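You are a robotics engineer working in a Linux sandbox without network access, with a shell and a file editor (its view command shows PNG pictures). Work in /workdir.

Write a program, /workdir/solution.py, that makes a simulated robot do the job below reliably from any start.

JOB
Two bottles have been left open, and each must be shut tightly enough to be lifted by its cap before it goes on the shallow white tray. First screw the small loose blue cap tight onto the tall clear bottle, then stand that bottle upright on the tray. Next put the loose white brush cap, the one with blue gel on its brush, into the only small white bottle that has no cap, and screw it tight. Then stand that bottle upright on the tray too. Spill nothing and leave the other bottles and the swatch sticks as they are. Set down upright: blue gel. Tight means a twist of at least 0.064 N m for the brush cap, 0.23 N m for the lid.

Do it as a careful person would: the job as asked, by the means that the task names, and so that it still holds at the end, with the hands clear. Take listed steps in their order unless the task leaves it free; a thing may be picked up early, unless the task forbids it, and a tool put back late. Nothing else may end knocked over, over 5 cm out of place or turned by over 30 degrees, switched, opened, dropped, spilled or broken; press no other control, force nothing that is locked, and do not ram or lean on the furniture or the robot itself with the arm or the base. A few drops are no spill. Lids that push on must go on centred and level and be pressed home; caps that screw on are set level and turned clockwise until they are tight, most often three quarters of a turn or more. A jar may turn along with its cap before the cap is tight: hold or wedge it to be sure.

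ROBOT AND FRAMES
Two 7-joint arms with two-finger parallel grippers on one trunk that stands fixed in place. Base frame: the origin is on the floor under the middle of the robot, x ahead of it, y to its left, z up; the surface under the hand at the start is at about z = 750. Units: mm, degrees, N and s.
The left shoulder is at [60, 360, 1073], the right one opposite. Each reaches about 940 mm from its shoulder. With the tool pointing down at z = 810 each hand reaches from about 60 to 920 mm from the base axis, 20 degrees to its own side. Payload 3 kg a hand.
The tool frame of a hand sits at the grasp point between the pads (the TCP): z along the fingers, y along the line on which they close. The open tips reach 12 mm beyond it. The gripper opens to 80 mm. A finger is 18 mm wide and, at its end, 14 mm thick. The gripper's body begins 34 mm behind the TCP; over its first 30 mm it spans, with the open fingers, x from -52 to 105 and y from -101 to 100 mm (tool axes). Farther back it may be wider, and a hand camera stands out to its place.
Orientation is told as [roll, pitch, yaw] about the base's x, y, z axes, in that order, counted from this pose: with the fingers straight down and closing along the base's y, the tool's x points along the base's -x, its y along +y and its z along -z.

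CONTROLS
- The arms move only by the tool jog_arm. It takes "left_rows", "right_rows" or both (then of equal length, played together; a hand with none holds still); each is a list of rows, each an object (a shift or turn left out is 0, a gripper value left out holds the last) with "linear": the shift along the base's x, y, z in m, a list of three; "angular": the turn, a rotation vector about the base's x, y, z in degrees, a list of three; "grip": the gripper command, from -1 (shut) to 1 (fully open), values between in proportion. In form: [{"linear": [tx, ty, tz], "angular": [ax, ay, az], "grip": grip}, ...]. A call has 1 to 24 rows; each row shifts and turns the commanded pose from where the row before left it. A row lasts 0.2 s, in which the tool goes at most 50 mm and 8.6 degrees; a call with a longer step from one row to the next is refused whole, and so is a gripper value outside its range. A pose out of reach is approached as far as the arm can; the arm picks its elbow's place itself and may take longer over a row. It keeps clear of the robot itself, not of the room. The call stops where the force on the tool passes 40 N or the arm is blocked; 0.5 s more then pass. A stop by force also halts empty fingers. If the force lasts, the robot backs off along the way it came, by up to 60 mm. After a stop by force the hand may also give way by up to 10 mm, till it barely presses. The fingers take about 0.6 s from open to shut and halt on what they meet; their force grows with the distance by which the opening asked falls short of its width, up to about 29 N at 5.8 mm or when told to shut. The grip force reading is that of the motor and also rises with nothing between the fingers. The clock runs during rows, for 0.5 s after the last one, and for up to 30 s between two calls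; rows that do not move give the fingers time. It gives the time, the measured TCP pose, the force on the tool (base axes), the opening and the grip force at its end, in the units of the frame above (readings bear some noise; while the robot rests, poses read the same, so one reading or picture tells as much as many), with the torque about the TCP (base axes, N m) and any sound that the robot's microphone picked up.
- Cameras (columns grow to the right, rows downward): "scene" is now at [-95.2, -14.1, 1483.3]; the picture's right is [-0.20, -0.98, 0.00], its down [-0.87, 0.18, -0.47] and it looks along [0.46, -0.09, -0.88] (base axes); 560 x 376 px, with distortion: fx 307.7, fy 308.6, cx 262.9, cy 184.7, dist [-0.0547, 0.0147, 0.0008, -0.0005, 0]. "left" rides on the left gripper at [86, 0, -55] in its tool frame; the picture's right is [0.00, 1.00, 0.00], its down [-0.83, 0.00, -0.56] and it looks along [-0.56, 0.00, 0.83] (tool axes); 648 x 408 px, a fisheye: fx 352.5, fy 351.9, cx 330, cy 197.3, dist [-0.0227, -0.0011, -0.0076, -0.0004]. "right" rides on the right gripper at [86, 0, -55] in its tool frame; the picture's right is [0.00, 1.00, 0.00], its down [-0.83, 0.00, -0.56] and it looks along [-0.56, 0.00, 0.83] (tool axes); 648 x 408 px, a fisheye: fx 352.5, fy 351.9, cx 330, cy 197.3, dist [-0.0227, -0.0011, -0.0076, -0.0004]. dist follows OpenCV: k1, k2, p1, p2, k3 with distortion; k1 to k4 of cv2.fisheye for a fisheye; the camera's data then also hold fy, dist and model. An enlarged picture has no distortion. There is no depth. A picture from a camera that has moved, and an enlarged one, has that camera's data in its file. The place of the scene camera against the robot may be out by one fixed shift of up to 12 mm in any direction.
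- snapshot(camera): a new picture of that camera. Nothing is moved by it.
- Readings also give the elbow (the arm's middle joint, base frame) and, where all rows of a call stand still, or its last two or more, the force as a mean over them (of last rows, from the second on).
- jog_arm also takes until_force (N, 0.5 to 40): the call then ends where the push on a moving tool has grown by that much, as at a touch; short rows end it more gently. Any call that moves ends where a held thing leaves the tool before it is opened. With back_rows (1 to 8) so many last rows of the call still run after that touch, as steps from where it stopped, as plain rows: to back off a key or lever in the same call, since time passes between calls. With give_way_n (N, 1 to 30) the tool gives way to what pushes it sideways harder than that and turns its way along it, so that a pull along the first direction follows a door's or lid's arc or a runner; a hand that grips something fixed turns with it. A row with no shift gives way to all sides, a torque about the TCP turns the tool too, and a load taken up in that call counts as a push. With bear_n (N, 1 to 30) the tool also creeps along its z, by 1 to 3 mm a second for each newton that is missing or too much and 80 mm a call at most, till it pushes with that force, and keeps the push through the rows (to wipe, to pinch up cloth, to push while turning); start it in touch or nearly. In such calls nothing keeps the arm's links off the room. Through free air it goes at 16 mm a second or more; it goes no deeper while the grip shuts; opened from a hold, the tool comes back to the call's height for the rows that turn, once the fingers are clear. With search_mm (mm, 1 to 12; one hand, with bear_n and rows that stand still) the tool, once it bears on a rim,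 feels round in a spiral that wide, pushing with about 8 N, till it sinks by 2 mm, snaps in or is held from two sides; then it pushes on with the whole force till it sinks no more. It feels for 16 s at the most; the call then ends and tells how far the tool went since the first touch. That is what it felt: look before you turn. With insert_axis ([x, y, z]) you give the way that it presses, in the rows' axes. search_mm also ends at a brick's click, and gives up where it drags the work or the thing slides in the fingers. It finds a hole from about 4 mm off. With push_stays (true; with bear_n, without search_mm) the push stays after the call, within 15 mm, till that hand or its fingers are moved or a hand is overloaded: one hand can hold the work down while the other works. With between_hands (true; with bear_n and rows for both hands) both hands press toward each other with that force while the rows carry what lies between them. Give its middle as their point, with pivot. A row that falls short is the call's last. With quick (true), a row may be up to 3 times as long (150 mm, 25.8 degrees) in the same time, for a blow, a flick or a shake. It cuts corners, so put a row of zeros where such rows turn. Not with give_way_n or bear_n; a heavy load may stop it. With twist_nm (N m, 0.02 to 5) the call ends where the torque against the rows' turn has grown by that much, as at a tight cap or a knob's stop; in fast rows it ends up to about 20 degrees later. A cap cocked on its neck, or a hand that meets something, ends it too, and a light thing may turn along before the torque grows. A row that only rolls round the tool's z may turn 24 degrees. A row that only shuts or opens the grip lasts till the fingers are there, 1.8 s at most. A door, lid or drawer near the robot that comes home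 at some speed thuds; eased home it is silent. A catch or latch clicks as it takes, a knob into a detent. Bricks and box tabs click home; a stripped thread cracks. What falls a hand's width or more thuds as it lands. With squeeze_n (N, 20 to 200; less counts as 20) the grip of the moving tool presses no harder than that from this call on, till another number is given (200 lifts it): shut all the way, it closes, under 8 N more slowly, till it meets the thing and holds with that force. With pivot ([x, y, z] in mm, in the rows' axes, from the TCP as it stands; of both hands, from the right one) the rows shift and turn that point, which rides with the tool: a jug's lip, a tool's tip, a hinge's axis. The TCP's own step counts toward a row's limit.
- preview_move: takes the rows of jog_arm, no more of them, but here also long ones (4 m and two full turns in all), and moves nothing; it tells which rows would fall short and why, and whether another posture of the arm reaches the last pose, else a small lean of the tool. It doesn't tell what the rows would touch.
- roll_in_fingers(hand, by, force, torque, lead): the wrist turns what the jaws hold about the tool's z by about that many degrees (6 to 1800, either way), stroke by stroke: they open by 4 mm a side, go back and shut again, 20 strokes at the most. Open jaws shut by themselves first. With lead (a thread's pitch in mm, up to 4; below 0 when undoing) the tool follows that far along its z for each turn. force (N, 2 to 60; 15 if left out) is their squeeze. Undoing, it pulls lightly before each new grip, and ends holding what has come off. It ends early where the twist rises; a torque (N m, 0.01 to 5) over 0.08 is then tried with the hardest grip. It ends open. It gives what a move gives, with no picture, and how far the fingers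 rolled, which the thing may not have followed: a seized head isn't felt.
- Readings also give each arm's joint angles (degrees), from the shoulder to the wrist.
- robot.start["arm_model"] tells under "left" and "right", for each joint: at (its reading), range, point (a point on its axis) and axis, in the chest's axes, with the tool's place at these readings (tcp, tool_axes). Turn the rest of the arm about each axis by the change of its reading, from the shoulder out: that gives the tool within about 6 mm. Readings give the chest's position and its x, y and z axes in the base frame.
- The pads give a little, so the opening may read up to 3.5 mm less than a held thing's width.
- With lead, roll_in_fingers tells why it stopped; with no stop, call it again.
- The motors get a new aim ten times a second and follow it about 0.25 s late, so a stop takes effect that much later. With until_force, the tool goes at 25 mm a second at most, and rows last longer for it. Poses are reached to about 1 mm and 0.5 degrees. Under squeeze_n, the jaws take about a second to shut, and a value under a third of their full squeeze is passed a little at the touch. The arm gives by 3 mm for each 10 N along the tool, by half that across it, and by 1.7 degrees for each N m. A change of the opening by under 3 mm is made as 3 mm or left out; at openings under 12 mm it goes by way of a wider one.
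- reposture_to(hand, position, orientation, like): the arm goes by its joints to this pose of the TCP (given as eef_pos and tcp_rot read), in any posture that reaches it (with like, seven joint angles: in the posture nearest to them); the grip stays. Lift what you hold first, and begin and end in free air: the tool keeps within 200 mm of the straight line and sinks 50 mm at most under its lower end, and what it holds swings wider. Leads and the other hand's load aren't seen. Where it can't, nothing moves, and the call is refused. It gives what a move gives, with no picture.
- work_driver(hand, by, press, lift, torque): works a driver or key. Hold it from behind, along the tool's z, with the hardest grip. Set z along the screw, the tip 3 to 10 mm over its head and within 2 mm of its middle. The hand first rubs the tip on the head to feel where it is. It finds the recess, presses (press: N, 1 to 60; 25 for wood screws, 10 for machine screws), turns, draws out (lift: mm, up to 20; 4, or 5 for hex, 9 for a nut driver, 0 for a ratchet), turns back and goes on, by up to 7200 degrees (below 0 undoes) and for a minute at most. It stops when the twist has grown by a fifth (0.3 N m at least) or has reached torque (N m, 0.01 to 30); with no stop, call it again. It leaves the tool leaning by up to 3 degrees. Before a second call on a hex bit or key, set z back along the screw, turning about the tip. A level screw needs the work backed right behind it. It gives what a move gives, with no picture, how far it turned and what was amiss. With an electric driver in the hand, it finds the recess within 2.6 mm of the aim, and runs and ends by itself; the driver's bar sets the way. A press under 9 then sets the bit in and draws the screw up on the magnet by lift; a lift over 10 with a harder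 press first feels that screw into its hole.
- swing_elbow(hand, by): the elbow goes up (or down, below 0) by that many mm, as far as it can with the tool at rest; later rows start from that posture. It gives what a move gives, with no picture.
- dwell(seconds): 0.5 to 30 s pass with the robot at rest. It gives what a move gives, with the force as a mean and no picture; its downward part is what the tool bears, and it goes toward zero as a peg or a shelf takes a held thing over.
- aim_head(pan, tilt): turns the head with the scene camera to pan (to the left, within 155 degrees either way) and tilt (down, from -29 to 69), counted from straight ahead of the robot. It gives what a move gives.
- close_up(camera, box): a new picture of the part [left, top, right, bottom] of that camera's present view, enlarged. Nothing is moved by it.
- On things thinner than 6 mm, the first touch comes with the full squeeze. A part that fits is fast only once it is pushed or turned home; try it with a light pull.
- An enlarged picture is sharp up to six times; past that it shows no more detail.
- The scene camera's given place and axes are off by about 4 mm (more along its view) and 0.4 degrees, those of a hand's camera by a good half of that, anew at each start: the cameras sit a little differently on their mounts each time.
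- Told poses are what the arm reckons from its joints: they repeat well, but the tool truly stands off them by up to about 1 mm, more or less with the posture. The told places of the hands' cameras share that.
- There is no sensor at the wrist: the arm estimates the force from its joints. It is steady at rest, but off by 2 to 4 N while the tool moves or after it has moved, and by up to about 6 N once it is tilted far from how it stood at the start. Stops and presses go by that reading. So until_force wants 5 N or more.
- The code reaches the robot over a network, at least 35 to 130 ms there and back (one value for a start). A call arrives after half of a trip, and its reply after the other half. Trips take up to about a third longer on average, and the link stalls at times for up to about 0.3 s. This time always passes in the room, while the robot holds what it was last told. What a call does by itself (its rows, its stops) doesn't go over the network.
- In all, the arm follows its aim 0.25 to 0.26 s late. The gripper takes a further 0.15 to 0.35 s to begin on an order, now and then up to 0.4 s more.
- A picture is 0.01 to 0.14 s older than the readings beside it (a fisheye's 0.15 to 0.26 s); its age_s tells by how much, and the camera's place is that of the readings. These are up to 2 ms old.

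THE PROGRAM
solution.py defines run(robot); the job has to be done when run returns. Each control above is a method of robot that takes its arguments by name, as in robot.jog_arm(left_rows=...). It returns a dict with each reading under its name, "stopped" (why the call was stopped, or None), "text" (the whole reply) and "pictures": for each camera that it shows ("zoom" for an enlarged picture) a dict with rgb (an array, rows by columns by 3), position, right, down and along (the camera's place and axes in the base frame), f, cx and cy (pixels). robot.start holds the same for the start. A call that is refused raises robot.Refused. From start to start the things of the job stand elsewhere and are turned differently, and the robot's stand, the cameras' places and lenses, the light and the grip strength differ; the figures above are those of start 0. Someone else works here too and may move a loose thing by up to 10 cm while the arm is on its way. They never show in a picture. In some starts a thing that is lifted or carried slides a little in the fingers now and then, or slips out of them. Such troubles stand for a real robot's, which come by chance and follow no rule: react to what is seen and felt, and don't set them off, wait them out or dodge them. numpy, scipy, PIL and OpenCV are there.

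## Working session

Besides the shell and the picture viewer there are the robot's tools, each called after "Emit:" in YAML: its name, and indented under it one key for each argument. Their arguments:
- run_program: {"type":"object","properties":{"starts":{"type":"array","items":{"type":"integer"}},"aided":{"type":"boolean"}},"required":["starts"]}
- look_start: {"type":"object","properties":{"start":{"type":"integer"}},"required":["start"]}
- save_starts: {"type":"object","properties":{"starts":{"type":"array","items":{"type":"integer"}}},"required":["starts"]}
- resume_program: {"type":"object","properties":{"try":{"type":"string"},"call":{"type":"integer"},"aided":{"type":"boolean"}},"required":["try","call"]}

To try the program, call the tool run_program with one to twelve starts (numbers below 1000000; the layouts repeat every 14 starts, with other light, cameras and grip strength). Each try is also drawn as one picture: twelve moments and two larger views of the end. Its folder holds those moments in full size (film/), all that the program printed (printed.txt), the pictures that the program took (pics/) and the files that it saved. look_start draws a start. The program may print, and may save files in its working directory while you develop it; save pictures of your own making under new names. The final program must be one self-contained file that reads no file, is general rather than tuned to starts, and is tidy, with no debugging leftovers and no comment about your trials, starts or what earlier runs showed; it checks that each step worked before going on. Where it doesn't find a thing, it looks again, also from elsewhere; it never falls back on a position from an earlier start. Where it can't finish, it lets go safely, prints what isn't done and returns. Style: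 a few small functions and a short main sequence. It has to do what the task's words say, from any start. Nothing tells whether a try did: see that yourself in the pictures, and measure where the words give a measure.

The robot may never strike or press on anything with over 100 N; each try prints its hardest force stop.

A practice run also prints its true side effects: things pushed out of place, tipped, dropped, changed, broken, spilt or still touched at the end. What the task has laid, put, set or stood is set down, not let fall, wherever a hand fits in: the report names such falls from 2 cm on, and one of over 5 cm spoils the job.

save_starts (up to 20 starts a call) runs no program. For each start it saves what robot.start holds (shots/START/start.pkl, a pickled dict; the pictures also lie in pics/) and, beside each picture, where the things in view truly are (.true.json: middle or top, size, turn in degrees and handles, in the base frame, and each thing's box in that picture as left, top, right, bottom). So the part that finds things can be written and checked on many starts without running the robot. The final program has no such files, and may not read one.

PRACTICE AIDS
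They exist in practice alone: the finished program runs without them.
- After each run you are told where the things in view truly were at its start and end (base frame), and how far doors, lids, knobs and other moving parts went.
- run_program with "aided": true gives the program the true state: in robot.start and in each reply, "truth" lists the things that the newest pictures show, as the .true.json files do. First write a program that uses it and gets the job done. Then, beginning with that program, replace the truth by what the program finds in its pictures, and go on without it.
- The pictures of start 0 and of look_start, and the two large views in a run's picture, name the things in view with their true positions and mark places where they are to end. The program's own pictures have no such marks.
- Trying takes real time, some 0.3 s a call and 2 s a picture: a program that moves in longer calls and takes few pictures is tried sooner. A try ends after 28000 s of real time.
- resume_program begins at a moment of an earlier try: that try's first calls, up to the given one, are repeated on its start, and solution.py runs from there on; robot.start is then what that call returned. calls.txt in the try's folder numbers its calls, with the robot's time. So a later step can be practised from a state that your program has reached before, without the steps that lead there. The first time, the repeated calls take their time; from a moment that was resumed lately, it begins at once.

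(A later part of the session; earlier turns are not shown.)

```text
truly, at the end (base frame, mm): cleanser refill bottle middle [347.0, -158.0, 828.0], turned -55.0 degrees; white swatch tray middle [394.0, -168.0, 756.0], turned -11.0 degrees; blue gel bottle middle [442.0, -178.0, 780.0], turned -4.0 degrees; lid middle [347.0, -158.0, 897.0], turned 114.0 degrees; brush cap middle [442.0, -178.0, 796.0], turned -153.0 degrees; drill switch middle [535.0, -209.0, 773.0], slid to 0.0 (shut 0.0, open 7.0); nail drill middle [535.0, -220.0, 760.0], turned -90.0 degrees; lint-free wipe middle [539.0, -91.0, 750.0], its own corners [[511.0, -56.0, 750.0], [505.0, -118.0, 751.0], [567.0, -126.0, 750.0], [573.0, -64.0, 751.0]], 100% lying open; drill bit middle [535.0, -305.0, 760.0], turned to -0.0 degrees (shut 0.0, open 360.0); glass brush dish middle [605.0, -165.0, 768.0], turned -90.0 degrees; buffing block middle [595.0, -260.0, 762.0], turned -86.0 degrees; remover dispenser lid middle [692.0, -125.0, 850.0], turned to 0.0 degrees (shut 0.0, open 125.0); lint-free wipe middle [556.0, -16.0, 750.0], its own corners [[522.0, 13.0, 750.0], [528.0, -49.0, 750.0], [590.0, -45.0, 750.0], [584.0, 17.0, 750.0]], 100% lying open; cleanser dispenser lid middle [682.0, -25.0, 850.0], turned to 0.0 degrees (shut 0.0, open 125.0); nail art brush middle [647.0, -253.0, 754.0], turned -87.0 degrees; remover dispenser middle [695.0, -125.0, 800.0], turned -90.0 degrees
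truly, parts that move: remover dispenser lid turns from 0 (shut) to 125 (open) degrees: 0 at the start, 0 to 0 on the way, 0 at the end; cleanser dispenser lid turns from 0 (shut) to 125 (open) degrees: 0 at the start, 0 to 0 on the way, 0 at the end; drill switch slides from 0 (shut) to 7 (open) mm: 0 at the start, 0 to 0 on the way, 0 at the end; mixer switch turns from -12 (shut) to 12 (open) degrees: -12 at the start, -12 to -12 on the way, -12 at the end; drill bit turns from 0 (shut) to 360 (open) degrees: -0 at the start, -0 to -0 on the way, -0 at the end

start 6: the program ran to its end; ended at 284 s after 229 calls; force stops 0; side effects: none; picture: runs/012_start6/film.png
truly, at the start (base frame, mm): cleanser refill bottle middle [283.0, 75.0, 824.0], turned -85.0 degrees; white swatch tray middle [317.0, -119.0, 756.0], turned -19.0 degrees; blue gel bottle middle [604.0, 261.0, 777.0], turned -4.0 degrees; remover dispenser lid middle [642.0, -125.0, 850.0], turned to 0.0 degrees (shut 0.0, open 125.0); cleanser dispenser lid middle [632.0, -25.0, 850.0], turned to 0.0 degrees (shut 0.0, open 125.0); remover dispenser middle [645.0, -125.0, 800.0], turned -90.0 degrees; cleanser dispenser middle [635.0, -25.0, 800.0], turned -90.0 degrees; brush cap middle [528.0, 276.0, 760.0], turned -47.0 degrees; yellow swatch stick middle [545.0, 476.0, 753.0], turned 179.0 degrees; brush cap middle [675.0, 326.0, 793.0], turned -102.0 degrees; blue swatch stick middle [586.0, 342.0, 753.0], turned -119.0 degrees; green swatch stick middle [531.0, 237.0, 753.0], turned -177.0 degrees; ninety-nine second button middle [625.0, 609.0, 843.0], slid to -0.0 (shut 0.0, open 2.0); glass brush dish middle [555.0, -165.0, 768.0], turned -90.0 degrees;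 brush cap middle [631.0, 204.0, 793.0], turned -117.0 degrees; drill switch middle [485.0, -209.0, 773.0], slid to 0.0 (shut 0.0, open 7.0)
truly, at the end (base frame, mm): cleanser refill bottle middle [271.0, -103.0, 828.0], turned -85.0 degrees; white swatch tray middle [317.0, -119.0, 756.0], turned -19.0 degrees; blue gel bottle middle [364.0, -135.0, 780.0], turned -4.0 degrees; lid middle [271.0, -103.0, 898.0], turned 156.0 degrees; brush cap middle [364.0, -135.0, 796.0], turned -153.0 degrees; drill switch middle [485.0, -209.0, 773.0], slid to 0.0 (shut 0.0, open 7.0); nail drill middle [485.0, -220.0, 760.0], turned -90.0 degrees; lint-free wipe middle [489.0, -91.0, 750.0], its own corners [[461.0, -56.0, 750.0], [455.0, -118.0, 751.0], [517.0, -126.0, 750.0], [523.0, -64.0, 751.0]], 100% lying open; glass brush dish middle [555.0, -165.0, 768.0], turned -90.0 degrees; lint-free wipe middle [506.0, -16.0, 750.0], its own corners [[472.0, 13.0, 750.0], [478.0, -49.0, 750.0], [540.0, -45.0, 750.0], [534.0, 17.0, 750.0]], 100% lying open; remover dispenser lid middle [642.0, -125.0, 850.0], turned to 0.0 degrees (shut 0.0, open 125.0); drill bit middle [485.0, -305.0, 760.0], turned to -0.0 degrees (shut 0.0, open 360.0); buffing block middle [545.0, -260.0, 762.0], turned -86.0 degrees; cleanser dispenser lid middle [632.0, -25.0, 850.0], turned to 0.0 degrees (shut 0.0, open 125.0); dusting brush middle [530.0, -400.0, 787.0], turned -90.0 degrees; remover dispenser middle [645.0, -125.0, 800.0], turned -90.0 degrees
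truly, parts that move: remover dispenser lid turns from 0 (shut) to 125 (open) degrees: 0 at the start, 0 to 0 on the way, 0 at the end; cleanser dispenser lid turns from 0 (shut) to 125 (open) degrees: 0 at the start, 0 to 0 on the way, 0 at the end; ninety-nine second button slides from 0 (shut) to 2 (open) mm: -0 at the start, -0 to -0 on the way, -0 at the end; drill switch slides from 0 (shut) to 7 (open) mm: 0 at the start, 0 to 0 on the way, 0 at the end; drill bit turns from 0 (shut) to 360 (open) degrees: -0 at the start, -0 to -0 on the way, -0 at the end

start 7: the program ran to its end; ended at 324 s after 243 calls; force stops 0; side effects: none; picture: runs/012_start7/film.png
truly, at the start (base frame, mm): cleanser refill bottle middle [272.0, 0.0, 824.0], turned 96.0 degrees; white swatch tray middle [336.0, -210.0, 756.0], turned -163.0 degrees; blue gel bottle middle [604.0, 211.0, 777.0], turned -4.0 degrees; remover dispenser lid middle [642.0, -175.0, 850.0], turned to 0.0 degrees (shut 0.0, open 125.0); cleanser dispenser lid middle [632.0, -75.0, 850.0], turned to 0.0 degrees (shut 0.0, open 125.0); remover dispenser middle [645.0, -175.0, 800.0], turned -90.0 degrees; cleanser dispenser middle [635.0, -75.0, 800.0], turned -90.0 degrees; glass brush dish middle [555.0, -215.0, 768.0], turned -90.0 degrees; drill switch middle [485.0, -259.0, 773.0], slid to 0.0 (shut 0.0, open 7.0); lint-free wipe middle [489.0, -141.0, 750.0], its own corners [[461.0, -106.0, 750.0], [455.0, -168.0, 751.0], [517.0, -176.0, 750.0], [523.0, -114.0, 751.0]], 100% lying open; light bar middle [865.0, 340.0, 1077.0], turned to 0.0 degrees (shut 0.0, open 40.0); nail drill middle [485.0, -270.0, 760.0], turned -90.0 degrees; lint-free wipe middle [506.0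, -66.0, 750.0], its own corners [[472.0, -37.0, 750.0], [478.0, -99.0, 750.0], [540.0, -95.0, 750.0], [534.0, -33.0, 750.0]], 100% lying open; brush cap middle [675.0, 276.0, 793.0], turned -102.0 degrees; buffing block middle [545.0, -310.0, 762.0], turned -86.0 degrees; brush cap middle [631.0, 154.0, 793.0], turned -117.0 degrees
truly, at the end (base frame, mm): cleanser refill bottle middle [289.0, -224.0, 828.0], turned 96.0 degrees; white swatch tray middle [336.0, -210.0, 756.0], turned -163.0 degrees; blue gel bottle middle [383.0, -195.0, 780.0], turned -2.0 degrees; lid middle [289.0, -224.0, 898.0], turned 161.0 degrees; brush cap middle [383.0, -195.0, 796.0], turned -151.0 degrees; drill switch middle [485.0, -259.0, 773.0], slid to 0.0 (shut 0.0, open 7.0); nail drill middle [485.0, -270.0, 760.0], turned -90.0 degrees; lint-free wipe middle [489.0, -141.0, 750.0], its own corners [[461.0, -106.0, 750.0], [455.0, -168.0, 751.0], [517.0, -176.0, 750.0], [523.0, -114.0, 751.0]], 100% lying open; glass brush dish middle [555.0, -215.0, 768.0], turned -90.0 degrees; remover dispenser lid middle [642.0, -175.0, 850.0], turned to 0.0 degrees (shut 0.0, open 125.0); drill bit middle [485.0, -355.0, 760.0], turned to -0.0 degrees (shut 0.0, open 360.0); lint-free wipe middle [506.0, -66.0, 750.0], its own corners [[472.0, -37.0, 750.0], [478.0, -99.0, 750.0], [540.0, -95.0, 750.0], [534.0, -33.0, 750.0]], 100% lying open; buffing block middle [545.0, -310.0, 762.0], turned -86.0 degrees; cleanser dispenser lid middle [632.0, -75.0, 850.0], turned to 0.0 degrees (shut 0.0, open 125.0); dusting brush middle [530.0, -450.0, 787.0], turned -90.0 degrees; remover dispenser middle [645.0, -175.0, 800.0], turned -90.0 degrees
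truly, parts that move: remover dispenser lid turns from 0 (shut) to 125 (open) degrees: 0 at the start, 0 to 0 on the way, 0 at the end; cleanser dispenser lid turns from 0 (shut) to 125 (open) degrees: 0 at the start, 0 to 0 on the way, 0 at the end; drill switch slides from 0 (shut) to 7 (open) mm: 0 at the start, 0 to 0 on the way, 0 at the end; light bar turns from 0 (shut) to 40 (open) degrees: 0 at the start, 0 to 0 on the way, 0 at the end; drill bit turns from 0 (shut) to 360 (open) degrees: -0 at the start, -0 to -0 on the way, -0 at the end

start 8: the program ran to its end; ended at 281 s after 224 calls; force stops 0; side effects: none; picture: runs/012_start8/film.png
truly, at the start (base frame, mm): cleanser refill bottle middle [380.0, -27.0, 824.0], turned -138.0 degrees; white swatch tray middle [314.0, -286.0, 756.0], turned -117.0 degrees; blue gel bottle middle [654.0, 211.0, 777.0], turned -4.0 degrees; brush cap middle [725.0, 276.0, 793.0], turned -102.0 degrees; brush cap middle [681.0, 154.0, 793.0], turned -117.0 degrees; blue swatch stick middle [636.0, 292.0, 753.0], turned -119.0 degrees; brush cap middle [578.0, 226.0, 760.0], turned -47.0 degrees; brush cap middle [778.0, 340.0, 793.0], turned -100.0 degrees; remover dispenser lid middle [692.0, -175.0, 850.0], turned to 0.0 degrees (shut 0.0, open 125.0); brush cap middle [765.0, 405.0, 793.0], turned -102.0 degrees; pink gel bottle middle [725.0, 276.0, 777.0], turned -102.0 degrees; green swatch stick middle [581.0, 187.0, 753.0], turned -177.0 degrees; flowered work mat middle [658.0, 220.0, 751.0], turned -90.0 degrees; yellow swatch stick middle [595.0, 426.0, 753.0], turned 179.0 degrees; light bar middle [915.0, 340.0, 1077.0], turned to 0.0 degrees (shut 0.0, open 40.0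); brush cap middle [788.0, 200.0, 793.0], turned -74.0 degrees
truly, at the end (base frame, mm): cleanser refill bottle middle [294.0, -328.0, 828.0], turned -138.0 degrees; white swatch tray middle [314.0, -286.0, 756.0], turned -117.0 degrees; blue gel bottle middle [337.0, -243.0, 780.0], turned -4.0 degrees; lid middle [294.0, -328.0, 897.0], turned 134.0 degrees; brush cap middle [337.0, -243.0, 796.0], turned -153.0 degrees; drill switch middle [535.0, -259.0, 773.0], slid to 0.0 (shut 0.0, open 7.0); nail drill middle [535.0, -270.0, 760.0], turned -90.0 degrees; drill bit middle [535.0, -355.0, 760.0], turned to -0.0 degrees (shut 0.0, open 360.0); dusting brush middle [580.0, -450.0, 787.0], turned -90.0 degrees; lint-free wipe middle [539.0, -141.0, 750.0], its own corners [[511.0, -106.0, 750.0], [505.0, -168.0, 751.0], [567.0, -176.0, 750.0], [573.0, -114.0, 751.0]], 100% lying open; emery board middle [515.0, -455.0, 752.0], turned -89.0 degrees; buffing block middle [595.0, -310.0, 762.0], turned -86.0 degrees; glass brush dish middle [605.0, -215.0, 768.0], turned -90.0 degrees; lint-free wipe middle [556.0, -66.0, 750.0], its own corners [[522.0, -37.0, 750.0], [528.0, -99.0, 750.0], [590.0, -95.0, 750.0], [584.0, -33.0, 750.0]], 100% lying open; brush pot middle [665.0, -425.0, 793.0], turned -90.0 degrees; remover dispenser lid middle [692.0, -175.0, 850.0], turned to 0.0 degrees (shut 0.0, open 125.0)
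truly, parts that move: remover dispenser lid turns from 0 (shut) to 125 (open) degrees: 0 at the start, 0 to 0 on the way, 0 at the end; light bar turns from 0 (shut) to 40 (open) degrees: 0 at the start, 0 to 0 on the way, 0 at the end; cleanser dispenser lid turns from 0 (shut) to 125 (open) degrees: 0 at the start, 0 to 0 on the way, 0 at the end; drill switch slides from 0 (shut) to 7 (open) mm: 0 at the start, 0 to 0 on the way, 0 at the end; drill bit turns from 0 (shut) to 360 (open) degrees: -0 at the start, -0 to -0 on the way, -0 at the end

start 9: the program ran to its end; ended at 289 s after 236 calls; force stops 0; side effects: none; picture: runs/012_start9/film.png
truly, at the start (base frame, mm): cleanser refill bottle middle [383.0, -39.0, 824.0], turned 38.0 degrees; white swatch tray middle [387.0, -210.0, 756.0], turned 100.0 degrees; blue gel bottle middle [704.0, 161.0, 777.0], turned -4.0 degrees; remover dispenser lid middle [742.0, -225.0, 850.0], turned to 0.0 degrees (shut 0.0, open 125.0); cleanser dispenser lid middle [732.0, -125.0, 850.0], turned to 0.0 degrees (shut 0.0, open 125.0); drill switch middle [585.0, -309.0, 773.0], slid to 0.0 (shut 0.0, open 7.0); glass brush dish middle [655.0, -265.0, 768.0], turned -90.0 degrees; remover dispenser middle [745.0, -225.0, 800.0], turned -90.0 degrees; nail drill middle [585.0, -320.0, 760.0], turned -90.0 degrees; buffing block middle [645.0, -360.0, 762.0], turned -86.0 degrees; nail art brush middle [697.0, -353.0, 754.0], turned -87.0 degrees; drill bit middle [585.0, -405.0, 760.0], turned to -0.0 degrees (shut 0.0, open 360.0); lint-free wipe middle [589.0, -191.0, 750.0], its own corners [[561.0, -156.0, 750.0], [555.0, -218.0, 751.0], [617.0, -226.0, 750.0], [623.0, -164.0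, 751.0]], 100% lying open; cleanser dispenser middle [735.0, -125.0, 800.0], turned -90.0 degrees; dusting brush middle [630.0, -500.0, 787.0], turned -90.0 degrees; brush pot middle [715.0, -475.0, 793.0], turned -90.0 degrees
truly, at the end (base frame, mm): cleanser refill bottle middle [396.0, -258.0, 828.0], turned 37.0 degrees; white swatch tray middle [387.0, -210.0, 756.0], turned 100.0 degrees; blue gel bottle middle [378.0, -162.0, 780.0], turned -1.0 degrees; lid middle [396.0, -258.0, 897.0], turned 148.0 degrees; brush cap middle [378.0, -162.0, 796.0], turned -150.0 degrees; lint-free wipe middle [589.0, -191.0, 750.0], its own corners [[561.0, -156.0, 750.0], [555.0, -218.0, 751.0], [617.0, -226.0, 750.0], [623.0, -164.0, 751.0]], 100% lying open; drill switch middle [585.0, -309.0, 773.0], slid to 0.0 (shut 0.0, open 7.0); lint-free wipe middle [606.0, -116.0, 750.0], its own corners [[572.0, -87.0, 750.0], [578.0, -149.0, 750.0], [640.0, -145.0, 750.0], [634.0, -83.0, 750.0]], 100% lying open; dusting brush middle [630.0, -500.0, 787.0], turned -90.0 degrees; emery board middle [565.0, -505.0, 752.0], turned -89.0 degrees; nail drill middle [585.0, -320.0, 760.0], turned -90.0 degrees; purple swatch stick middle [626.0, -35.0, 753.0], turned -178.0 degrees; glass brush dish middle [655.0, -265.0, 768.0], turned -90.0 degrees; drill bit middle [585.0, -405.0, 760.0], turned to -0.0 degrees (shut 0.0, open 360.0); orange swatch stick middle [632.0, -3.0, 753.0], turned 178.0 degrees; cleanser dispenser lid middle [732.0, -125.0, 850.0], turned to 0.0 degrees (shut 0.0, open 125.0)
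truly, parts that move: remover dispenser lid turns from 0 (shut) to 125 (open) degrees: 0 at the start, 0 to 0 on the way, 0 at the end; cleanser dispenser lid turns from 0 (shut) to 125 (open) degrees: 0 at the start, 0 to 0 on the way, 0 at the end; drill switch slides from 0 (shut) to 7 (open) mm: 0 at the start, 0 to 0 on the way, 0 at the end; drill bit turns from 0 (shut) to 360 (open) degrees: -0 at the start, -0 to -0 on the way, -0 at the end

start 10: the program ran to its end; ended at 278 s after 230 calls; force stops 2, the hardest at 54 N; side effects: none; picture: runs/012_start10/film.png
truly, at the start (base frame, mm): cleanser refill bottle middle [421.0, 64.0, 824.0], turned 111.0 degrees; white swatch tray middle [366.0, -94.0, 756.0], turned -93.0 degrees; blue gel bottle middle [654.0, 261.0, 777.0], turned -4.0 degrees; brush cap middle [725.0, 326.0, 793.0], turned -102.0 degrees; blue swatch stick middle [636.0, 342.0, 753.0], turned -119.0 degrees; brush cap middle [578.0, 276.0, 760.0], turned -47.0 degrees; brush cap middle [681.0, 204.0, 793.0], turned -117.0 degrees; yellow swatch stick middle [595.0, 476.0, 753.0], turned 179.0 degrees; brush cap middle [778.0, 390.0, 793.0], turned -100.0 degrees; brush cap middle [765.0, 455.0, 793.0], turned -102.0 degrees; pink gel bottle middle [725.0, 326.0, 777.0], turned -102.0 degrees; green swatch stick middle [581.0, 237.0, 753.0], turned -177.0 degrees; flowered work mat middle [658.0, 270.0, 751.0], turned -90.0 degrees; ninety-nine second button middle [675.0, 609.0, 843.0], slid to -0.0 (shut 0.0, open 2.0); lint-free wipe middle [539.0, -91.0, 750.0], its own corners [[511.0, -56.0, 750.0], [505.0, -118.0, 751.0], [567.0, -126.0, 750.0], [573.0, -64.0, 751.0]], 100% lying open;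 cleanser dispenser lid middle [682.0, -25.0, 850.0], turned to 0.0 degrees (shut 0.0, open 125.0)
truly, at the end (base frame, mm): cleanser refill bottle middle [363.0, -143.0, 828.0], turned 111.0 degrees; white swatch tray middle [366.0, -94.0, 756.0], turned -93.0 degrees; blue gel bottle middle [366.0, -46.0, 780.0], turned 9.0 degrees; lid middle [363.0, -143.0, 898.0], turned 117.0 degrees; brush cap middle [366.0, -46.0, 796.0], turned -139.0 degrees; lint-free wipe middle [539.0, -91.0, 750.0], its own corners [[511.0, -56.0, 750.0], [505.0, -118.0, 751.0], [567.0, -126.0, 750.0], [573.0, -64.0, 751.0]], 100% lying open; lint-free wipe middle [556.0, -16.0, 750.0], its own corners [[522.0, 13.0, 750.0], [528.0, -48.0, 750.0], [590.0, -45.0, 750.0], [584.0, 17.0, 750.0]], 100% lying open; drill switch middle [535.0, -209.0, 773.0], slid to 0.0 (shut 0.0, open 7.0); purple swatch stick middle [576.0, 65.0, 753.0], turned -178.0 degrees; nail drill middle [535.0, -220.0, 760.0], turned -90.0 degrees; cleanser dispenser lid middle [682.0, -25.0, 850.0], turned to 0.0 degrees (shut 0.0, open 125.0); orange swatch stick middle [582.0, 97.0, 753.0], turned 178.0 degrees; glass brush dish middle [605.0, -165.0, 768.0], turned -90.0 degrees; dusting brush middle [580.0, -400.0, 787.0], turned -90.0 degrees; pink swatch stick middle [578.0, 128.0, 753.0], turned -179.0 degrees; remover dispenser lid middle [692.0, -125.0, 850.0], turned to 0.0 degrees (shut 0.0, open 125.0)
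truly, parts that move: ninety-nine second button slides from 0 (shut) to 2 (open) mm: -0 at the start, -0 to -0 on the way, -0 at the end; cleanser dispenser lid turns from 0 (shut) to 125 (open) degrees: 0 at the start, 0 to 0 on the way, 0 at the end; drill switch slides from 0 (shut) to 7 (open) mm: 0 at the start, 0 to 0 on the way, 0 at the end; remover dispenser lid turns from 0 (shut) to 125 (open) degrees: 0 at the start, 0 to 0 on the way, 0 at the end; drill bit turns from 0 (shut) to 360 (open) degrees: -0 at the start, -0 to -0 on the way, -0 at the end

start 11: the program ran to its end; ended at 299 s after 226 calls; force stops 1, the hardest at 56 N; side effects: none; picture: runs/012_start11/film.png
truly, at the start (base frame, mm): cleanser refill bottle middle [445.0, 41.0, 824.0], turned -162.0 degrees; white swatch tray middle [364.0, -247.0, 756.0], turned 159.0 degrees; blue gel bottle middle [654.0, 261.0, 777.0], turned -4.0 degrees; remover dispenser lid middle [692.0, -125.0, 850.0], turned to 0.0 degrees (shut 0.0, open 125.0); cleanser dispenser lid middle [682.0, -25.0, 850.0], turned to 0.0 degrees (shut 0.0, open 125.0); brush cap middle [681.0, 204.0, 793.0], turned -117.0 degrees; brush cap middle [578.0, 276.0, 760.0], turned -47.0 degrees; drill switch middle [535.0, -209.0, 773.0], slid to 0.0 (shut 0.0, open 7.0); green swatch stick middle [581.0, 237.0, 753.0], turned -177.0 degrees; remover dispenser middle [695.0, -125.0, 800.0], turned -90.0 degrees; glass brush dish middle [605.0, -165.0, 768.0], turned -90.0 degrees; brush cap middle [694.0, 151.0, 793.0], turned -50.0 degrees; buffing block middle [595.0, -260.0, 762.0], turned -86.0 degrees; nail drill middle [535.0, -220.0, 760.0], turned -90.0 degrees; brush cap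 middle [725.0, 326.0, 793.0], turned -102.0 degrees; blue swatch stick middle [636.0, 342.0, 753.0], turned -119.0 degrees
truly, at the end (base frame, mm): cleanser refill bottle middle [304.0, -239.0, 828.0], turned -162.0 degrees; white swatch tray middle [364.0, -247.0, 756.0], turned 159.0 degrees; blue gel bottle middle [411.0, -264.0, 780.0], turned -9.0 degrees; lid middle [304.0, -239.0, 897.0], turned 105.0 degrees; brush cap middle [411.0, -264.0, 796.0], turned -159.0 degrees; drill switch middle [535.0, -209.0, 773.0], slid to 0.0 (shut 0.0, open 7.0); drill bit middle [535.0, -305.0, 760.0], turned to -0.0 degrees (shut 0.0, open 360.0); nail drill middle [535.0, -220.0, 760.0], turned -90.0 degrees; buffing block middle [595.0, -260.0, 762.0], turned -86.0 degrees; dusting brush middle [580.0, -400.0, 787.0], turned -90.0 degrees; emery board middle [515.0, -405.0, 752.0], turned -89.0 degrees; glass brush dish middle [605.0, -165.0, 768.0], turned -90.0 degrees; lint-free wipe middle [539.0, -91.0, 750.0], its own corners [[511.0, -56.0, 750.0], [505.0, -118.0, 751.0], [567.0, -126.0, 750.0], [573.0, -64.0, 751.0]], 100% lying open; nail art brush middle [647.0, -253.0, 754.0], turned -87.0 degrees; remover dispenser lid middle [692.0, -125.0, 850.0], turned to 0.0 degrees (shut 0.0, open 125.0); brush pot middle [665.0, -375.0, 793.0], turned -90.0 degrees
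truly, parts that move: remover dispenser lid turns from 0 (shut) to 125 (open) degrees: 0 at the start, 0 to 0 on the way, 0 at the end; cleanser dispenser lid turns from 0 (shut) to 125 (open) degrees: 0 at the start, 0 to 0 on the way, 0 at the end; drill switch slides from 0 (shut) to 7 (open) mm: 0 at the start, 0 to 0 on the way, 0 at the end; drill bit turns from 0 (shut) to 360 (open) degrees: -0 at the start, -0 to -0 on the way, -0 at the end

start 12: the program ran to its end; ended at 305 s after 228 calls; force stops 0; side effects: none; picture: runs/012_start12/film.png
truly, at the start (base frame, mm): cleanser refill bottle middle [361.0, 5.0, 824.0], turned -90.0 degrees; white swatch tray middle [304.0, -243.0, 756.0], turned 101.0 degrees; blue gel bottle middle [654.0, 261.0, 777.0], turned -4.0 degrees; remover dispenser lid middle [692.0, -125.0, 850.0], turned to 0.0 degrees (shut 0.0, open 125.0); cleanser dispenser lid middle [682.0, -25.0, 850.0], turned to 0.0 degrees (shut 0.0, open 125.0); brush cap middle [578.0, 276.0, 760.0], turned -47.0 degrees; drill switch middle [535.0, -209.0, 773.0], slid to 0.0 (shut 0.0, open 7.0); nail drill middle [535.0, -220.0, 760.0], turned -90.0 degrees; glass brush dish middle [605.0, -165.0, 768.0], turned -90.0 degrees; green swatch stick middle [581.0, 237.0, 753.0], turned -177.0 degrees; brush cap middle [681.0, 204.0, 793.0], turned -117.0 degrees; remover dispenser middle [695.0, -125.0, 800.0], turned -90.0 degrees; buffing block middle [595.0, -260.0, 762.0], turned -86.0 degrees; blue swatch stick middle [636.0, 342.0, 753.0], turned -119.0 degrees; brush cap middle [725.0, 326.0, 793.0], turned -102.0 degrees; drill bit middle [535.0, -305.0, 760.0], turned to -0.0 degrees (shut 0.0,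 open 360.0)
truly, at the end (base frame, mm): cleanser refill bottle middle [313.0, -290.0, 828.0], turned -90.0 degrees; white swatch tray middle [304.0, -243.0, 756.0], turned 101.0 degrees; blue gel bottle middle [294.0, -195.0, 780.0], turned -4.0 degrees; lid middle [313.0, -290.0, 898.0], turned 143.0 degrees; brush cap middle [294.0, -195.0, 796.0], turned -154.0 degrees; drill switch middle [535.0, -209.0, 773.0], slid to 0.0 (shut 0.0, open 7.0); nail drill middle [535.0, -220.0, 760.0], turned -90.0 degrees; dusting brush middle [580.0, -400.0, 787.0], turned -90.0 degrees; drill bit middle [535.0, -305.0, 760.0], turned to -0.0 degrees (shut 0.0, open 360.0); lint-free wipe middle [539.0, -91.0, 750.0], its own corners [[511.0, -56.0, 750.0], [505.0, -118.0, 751.0], [567.0, -126.0, 750.0], [573.0, -64.0, 751.0]], 100% lying open; emery board middle [515.0, -405.0, 752.0], turned -89.0 degrees; buffing block middle [595.0, -260.0, 762.0], turned -86.0 degrees; glass brush dish middle [605.0, -165.0, 768.0], turned -90.0 degrees; lint-free wipe middle [556.0, -16.0, 750.0], its own corners [[522.0, 13.0, 750.0], [528.0, -49.0, 750.0], [590.0, -45.0, 750.0], [584.0, 17.0, 750.0]], 100% lying open; brush pot middle [665.0, -375.0, 793.0], turned -90.0 degrees; remover dispenser lid middle [692.0, -125.0, 850.0], turned to 0.0 degrees (shut 0.0, open 125.0)
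truly, parts that move: remover dispenser lid turns from 0 (shut) to 125 (open) degrees: 0 at the start, 0 to 0 on the way, 0 at the end; cleanser dispenser lid turns from 0 (shut) to 125 (open) degrees: 0 at the start, 0 to 0 on the way, 0 at the end; drill switch slides from 0 (shut) to 7 (open) mm: 0 at the start, 0 to 0 on the way, 0 at the end; drill bit turns from 0 (shut) to 360 (open) degrees: -0 at the start, -0 to -0 on the way, -0 at the end

start 13: the program ran to its end; ended at 303 s after 248 calls; force stops 1, the hardest at 56 N; side effects: none; picture: runs/012_start13/film.png
truly, at the start (base frame, mm): cleanser refill bottle middle [512.0, -15.0, 824.0], turned 25.0 degrees; white swatch tray middle [364.0, -207.0, 756.0], turned -107.0 degrees; blue gel bottle middle [704.0, 211.0, 777.0], turned -4.0 degrees; drill switch middle [585.0, -259.0, 773.0], slid to 0.0 (shut 0.0, open 7.0); nail drill middle [585.0, -270.0, 760.0], turned -90.0 degrees; brush cap middle [628.0, 226.0, 760.0], turned -47.0 degrees; lint-free wipe middle [589.0, -141.0, 750.0], its own corners [[561.0, -106.0, 750.0], [555.0, -168.0, 751.0], [617.0, -176.0, 750.0], [623.0, -114.0, 751.0]], 100% lying open; remover dispenser lid middle [742.0, -175.0, 850.0], turned to 0.0 degrees (shut 0.0, open 125.0); glass brush dish middle [655.0, -215.0, 768.0], turned -90.0 degrees; green swatch stick middle [631.0, 187.0, 753.0], turned -177.0 degrees; brush cap middle [731.0, 154.0, 793.0], turned -117.0 degrees; cleanser dispenser lid middle [732.0, -75.0, 850.0], turned to 0.0 degrees (shut 0.0, open 125.0); blue swatch stick middle [686.0, 292.0, 753.0], turned -119.0 degrees; brush cap middle [775.0, 275.0, 793.0], turned -102.0 degrees; lint-free wipe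 middle [606.0, -66.0, 750.0], its own corners [[572.0, -37.0, 750.0], [578.0, -99.0, 750.0], [640.0, -95.0, 750.0], [634.0, -33.0, 750.0]], 100% lying open; drill bit middle [585.0, -355.0, 760.0], turned to -0.0 degrees (shut 0.0, open 360.0)
truly, at the end (base frame, mm): cleanser refill bottle middle [349.0, -251.0, 828.0], turned 23.0 degrees; white swatch tray middle [364.0, -207.0, 756.0], turned -107.0 degrees; blue gel bottle middle [376.0, -158.0, 780.0], turned -4.0 degrees; lid middle [349.0, -251.0, 898.0], turned 103.0 degrees; brush cap middle [376.0, -158.0, 796.0], turned -153.0 degrees; drill switch middle [585.0, -259.0, 773.0], slid to 0.0 (shut 0.0, open 7.0); lint-free wipe middle [589.0, -141.0, 750.0], its own corners [[561.0, -106.0, 750.0], [555.0, -168.0, 751.0], [617.0, -176.0, 750.0], [623.0, -114.0, 751.0]], 100% lying open; nail drill middle [585.0, -270.0, 760.0], turned -90.0 degrees; lint-free wipe middle [606.0, -66.0, 750.0], its own corners [[572.0, -37.0, 750.0], [578.0, -99.0, 750.0], [640.0, -95.0, 750.0], [634.0, -33.0, 750.0]], 100% lying open; dusting brush middle [630.0, -450.0, 787.0], turned -90.0 degrees; emery board middle [565.0, -455.0, 752.0], turned -89.0 degrees; glass brush dish middle [655.0, -215.0, 768.0], turned -90.0 degrees; drill bit middle [585.0, -355.0, 760.0], turned to -0.0 degrees (shut 0.0, open 360.0); purple swatch stick middle [626.0, 15.0, 753.0], turned -178.0 degrees; buffing block middle [645.0, -310.0, 762.0], turned -86.0 degrees; cleanser dispenser lid middle [732.0, -75.0, 850.0], turned to 0.0 degrees (shut 0.0, open 125.0)
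truly, parts that move: drill switch slides from 0 (shut) to 7 (open) mm: 0 at the start, 0 to 0 on the way, 0 at the end; remover dispenser lid turns from 0 (shut) to 125 (open) degrees: 0 at the start, 0 to 0 on the way, 0 at the end; cleanser dispenser lid turns from 0 (shut) to 125 (open) degrees: 0 at the start, 0 to 0 on the way, 0 at the end; drill bit turns from 0 (shut) to 360 (open) degrees: -0 at the start, -0 to -0 on the way, -0 at the end
```

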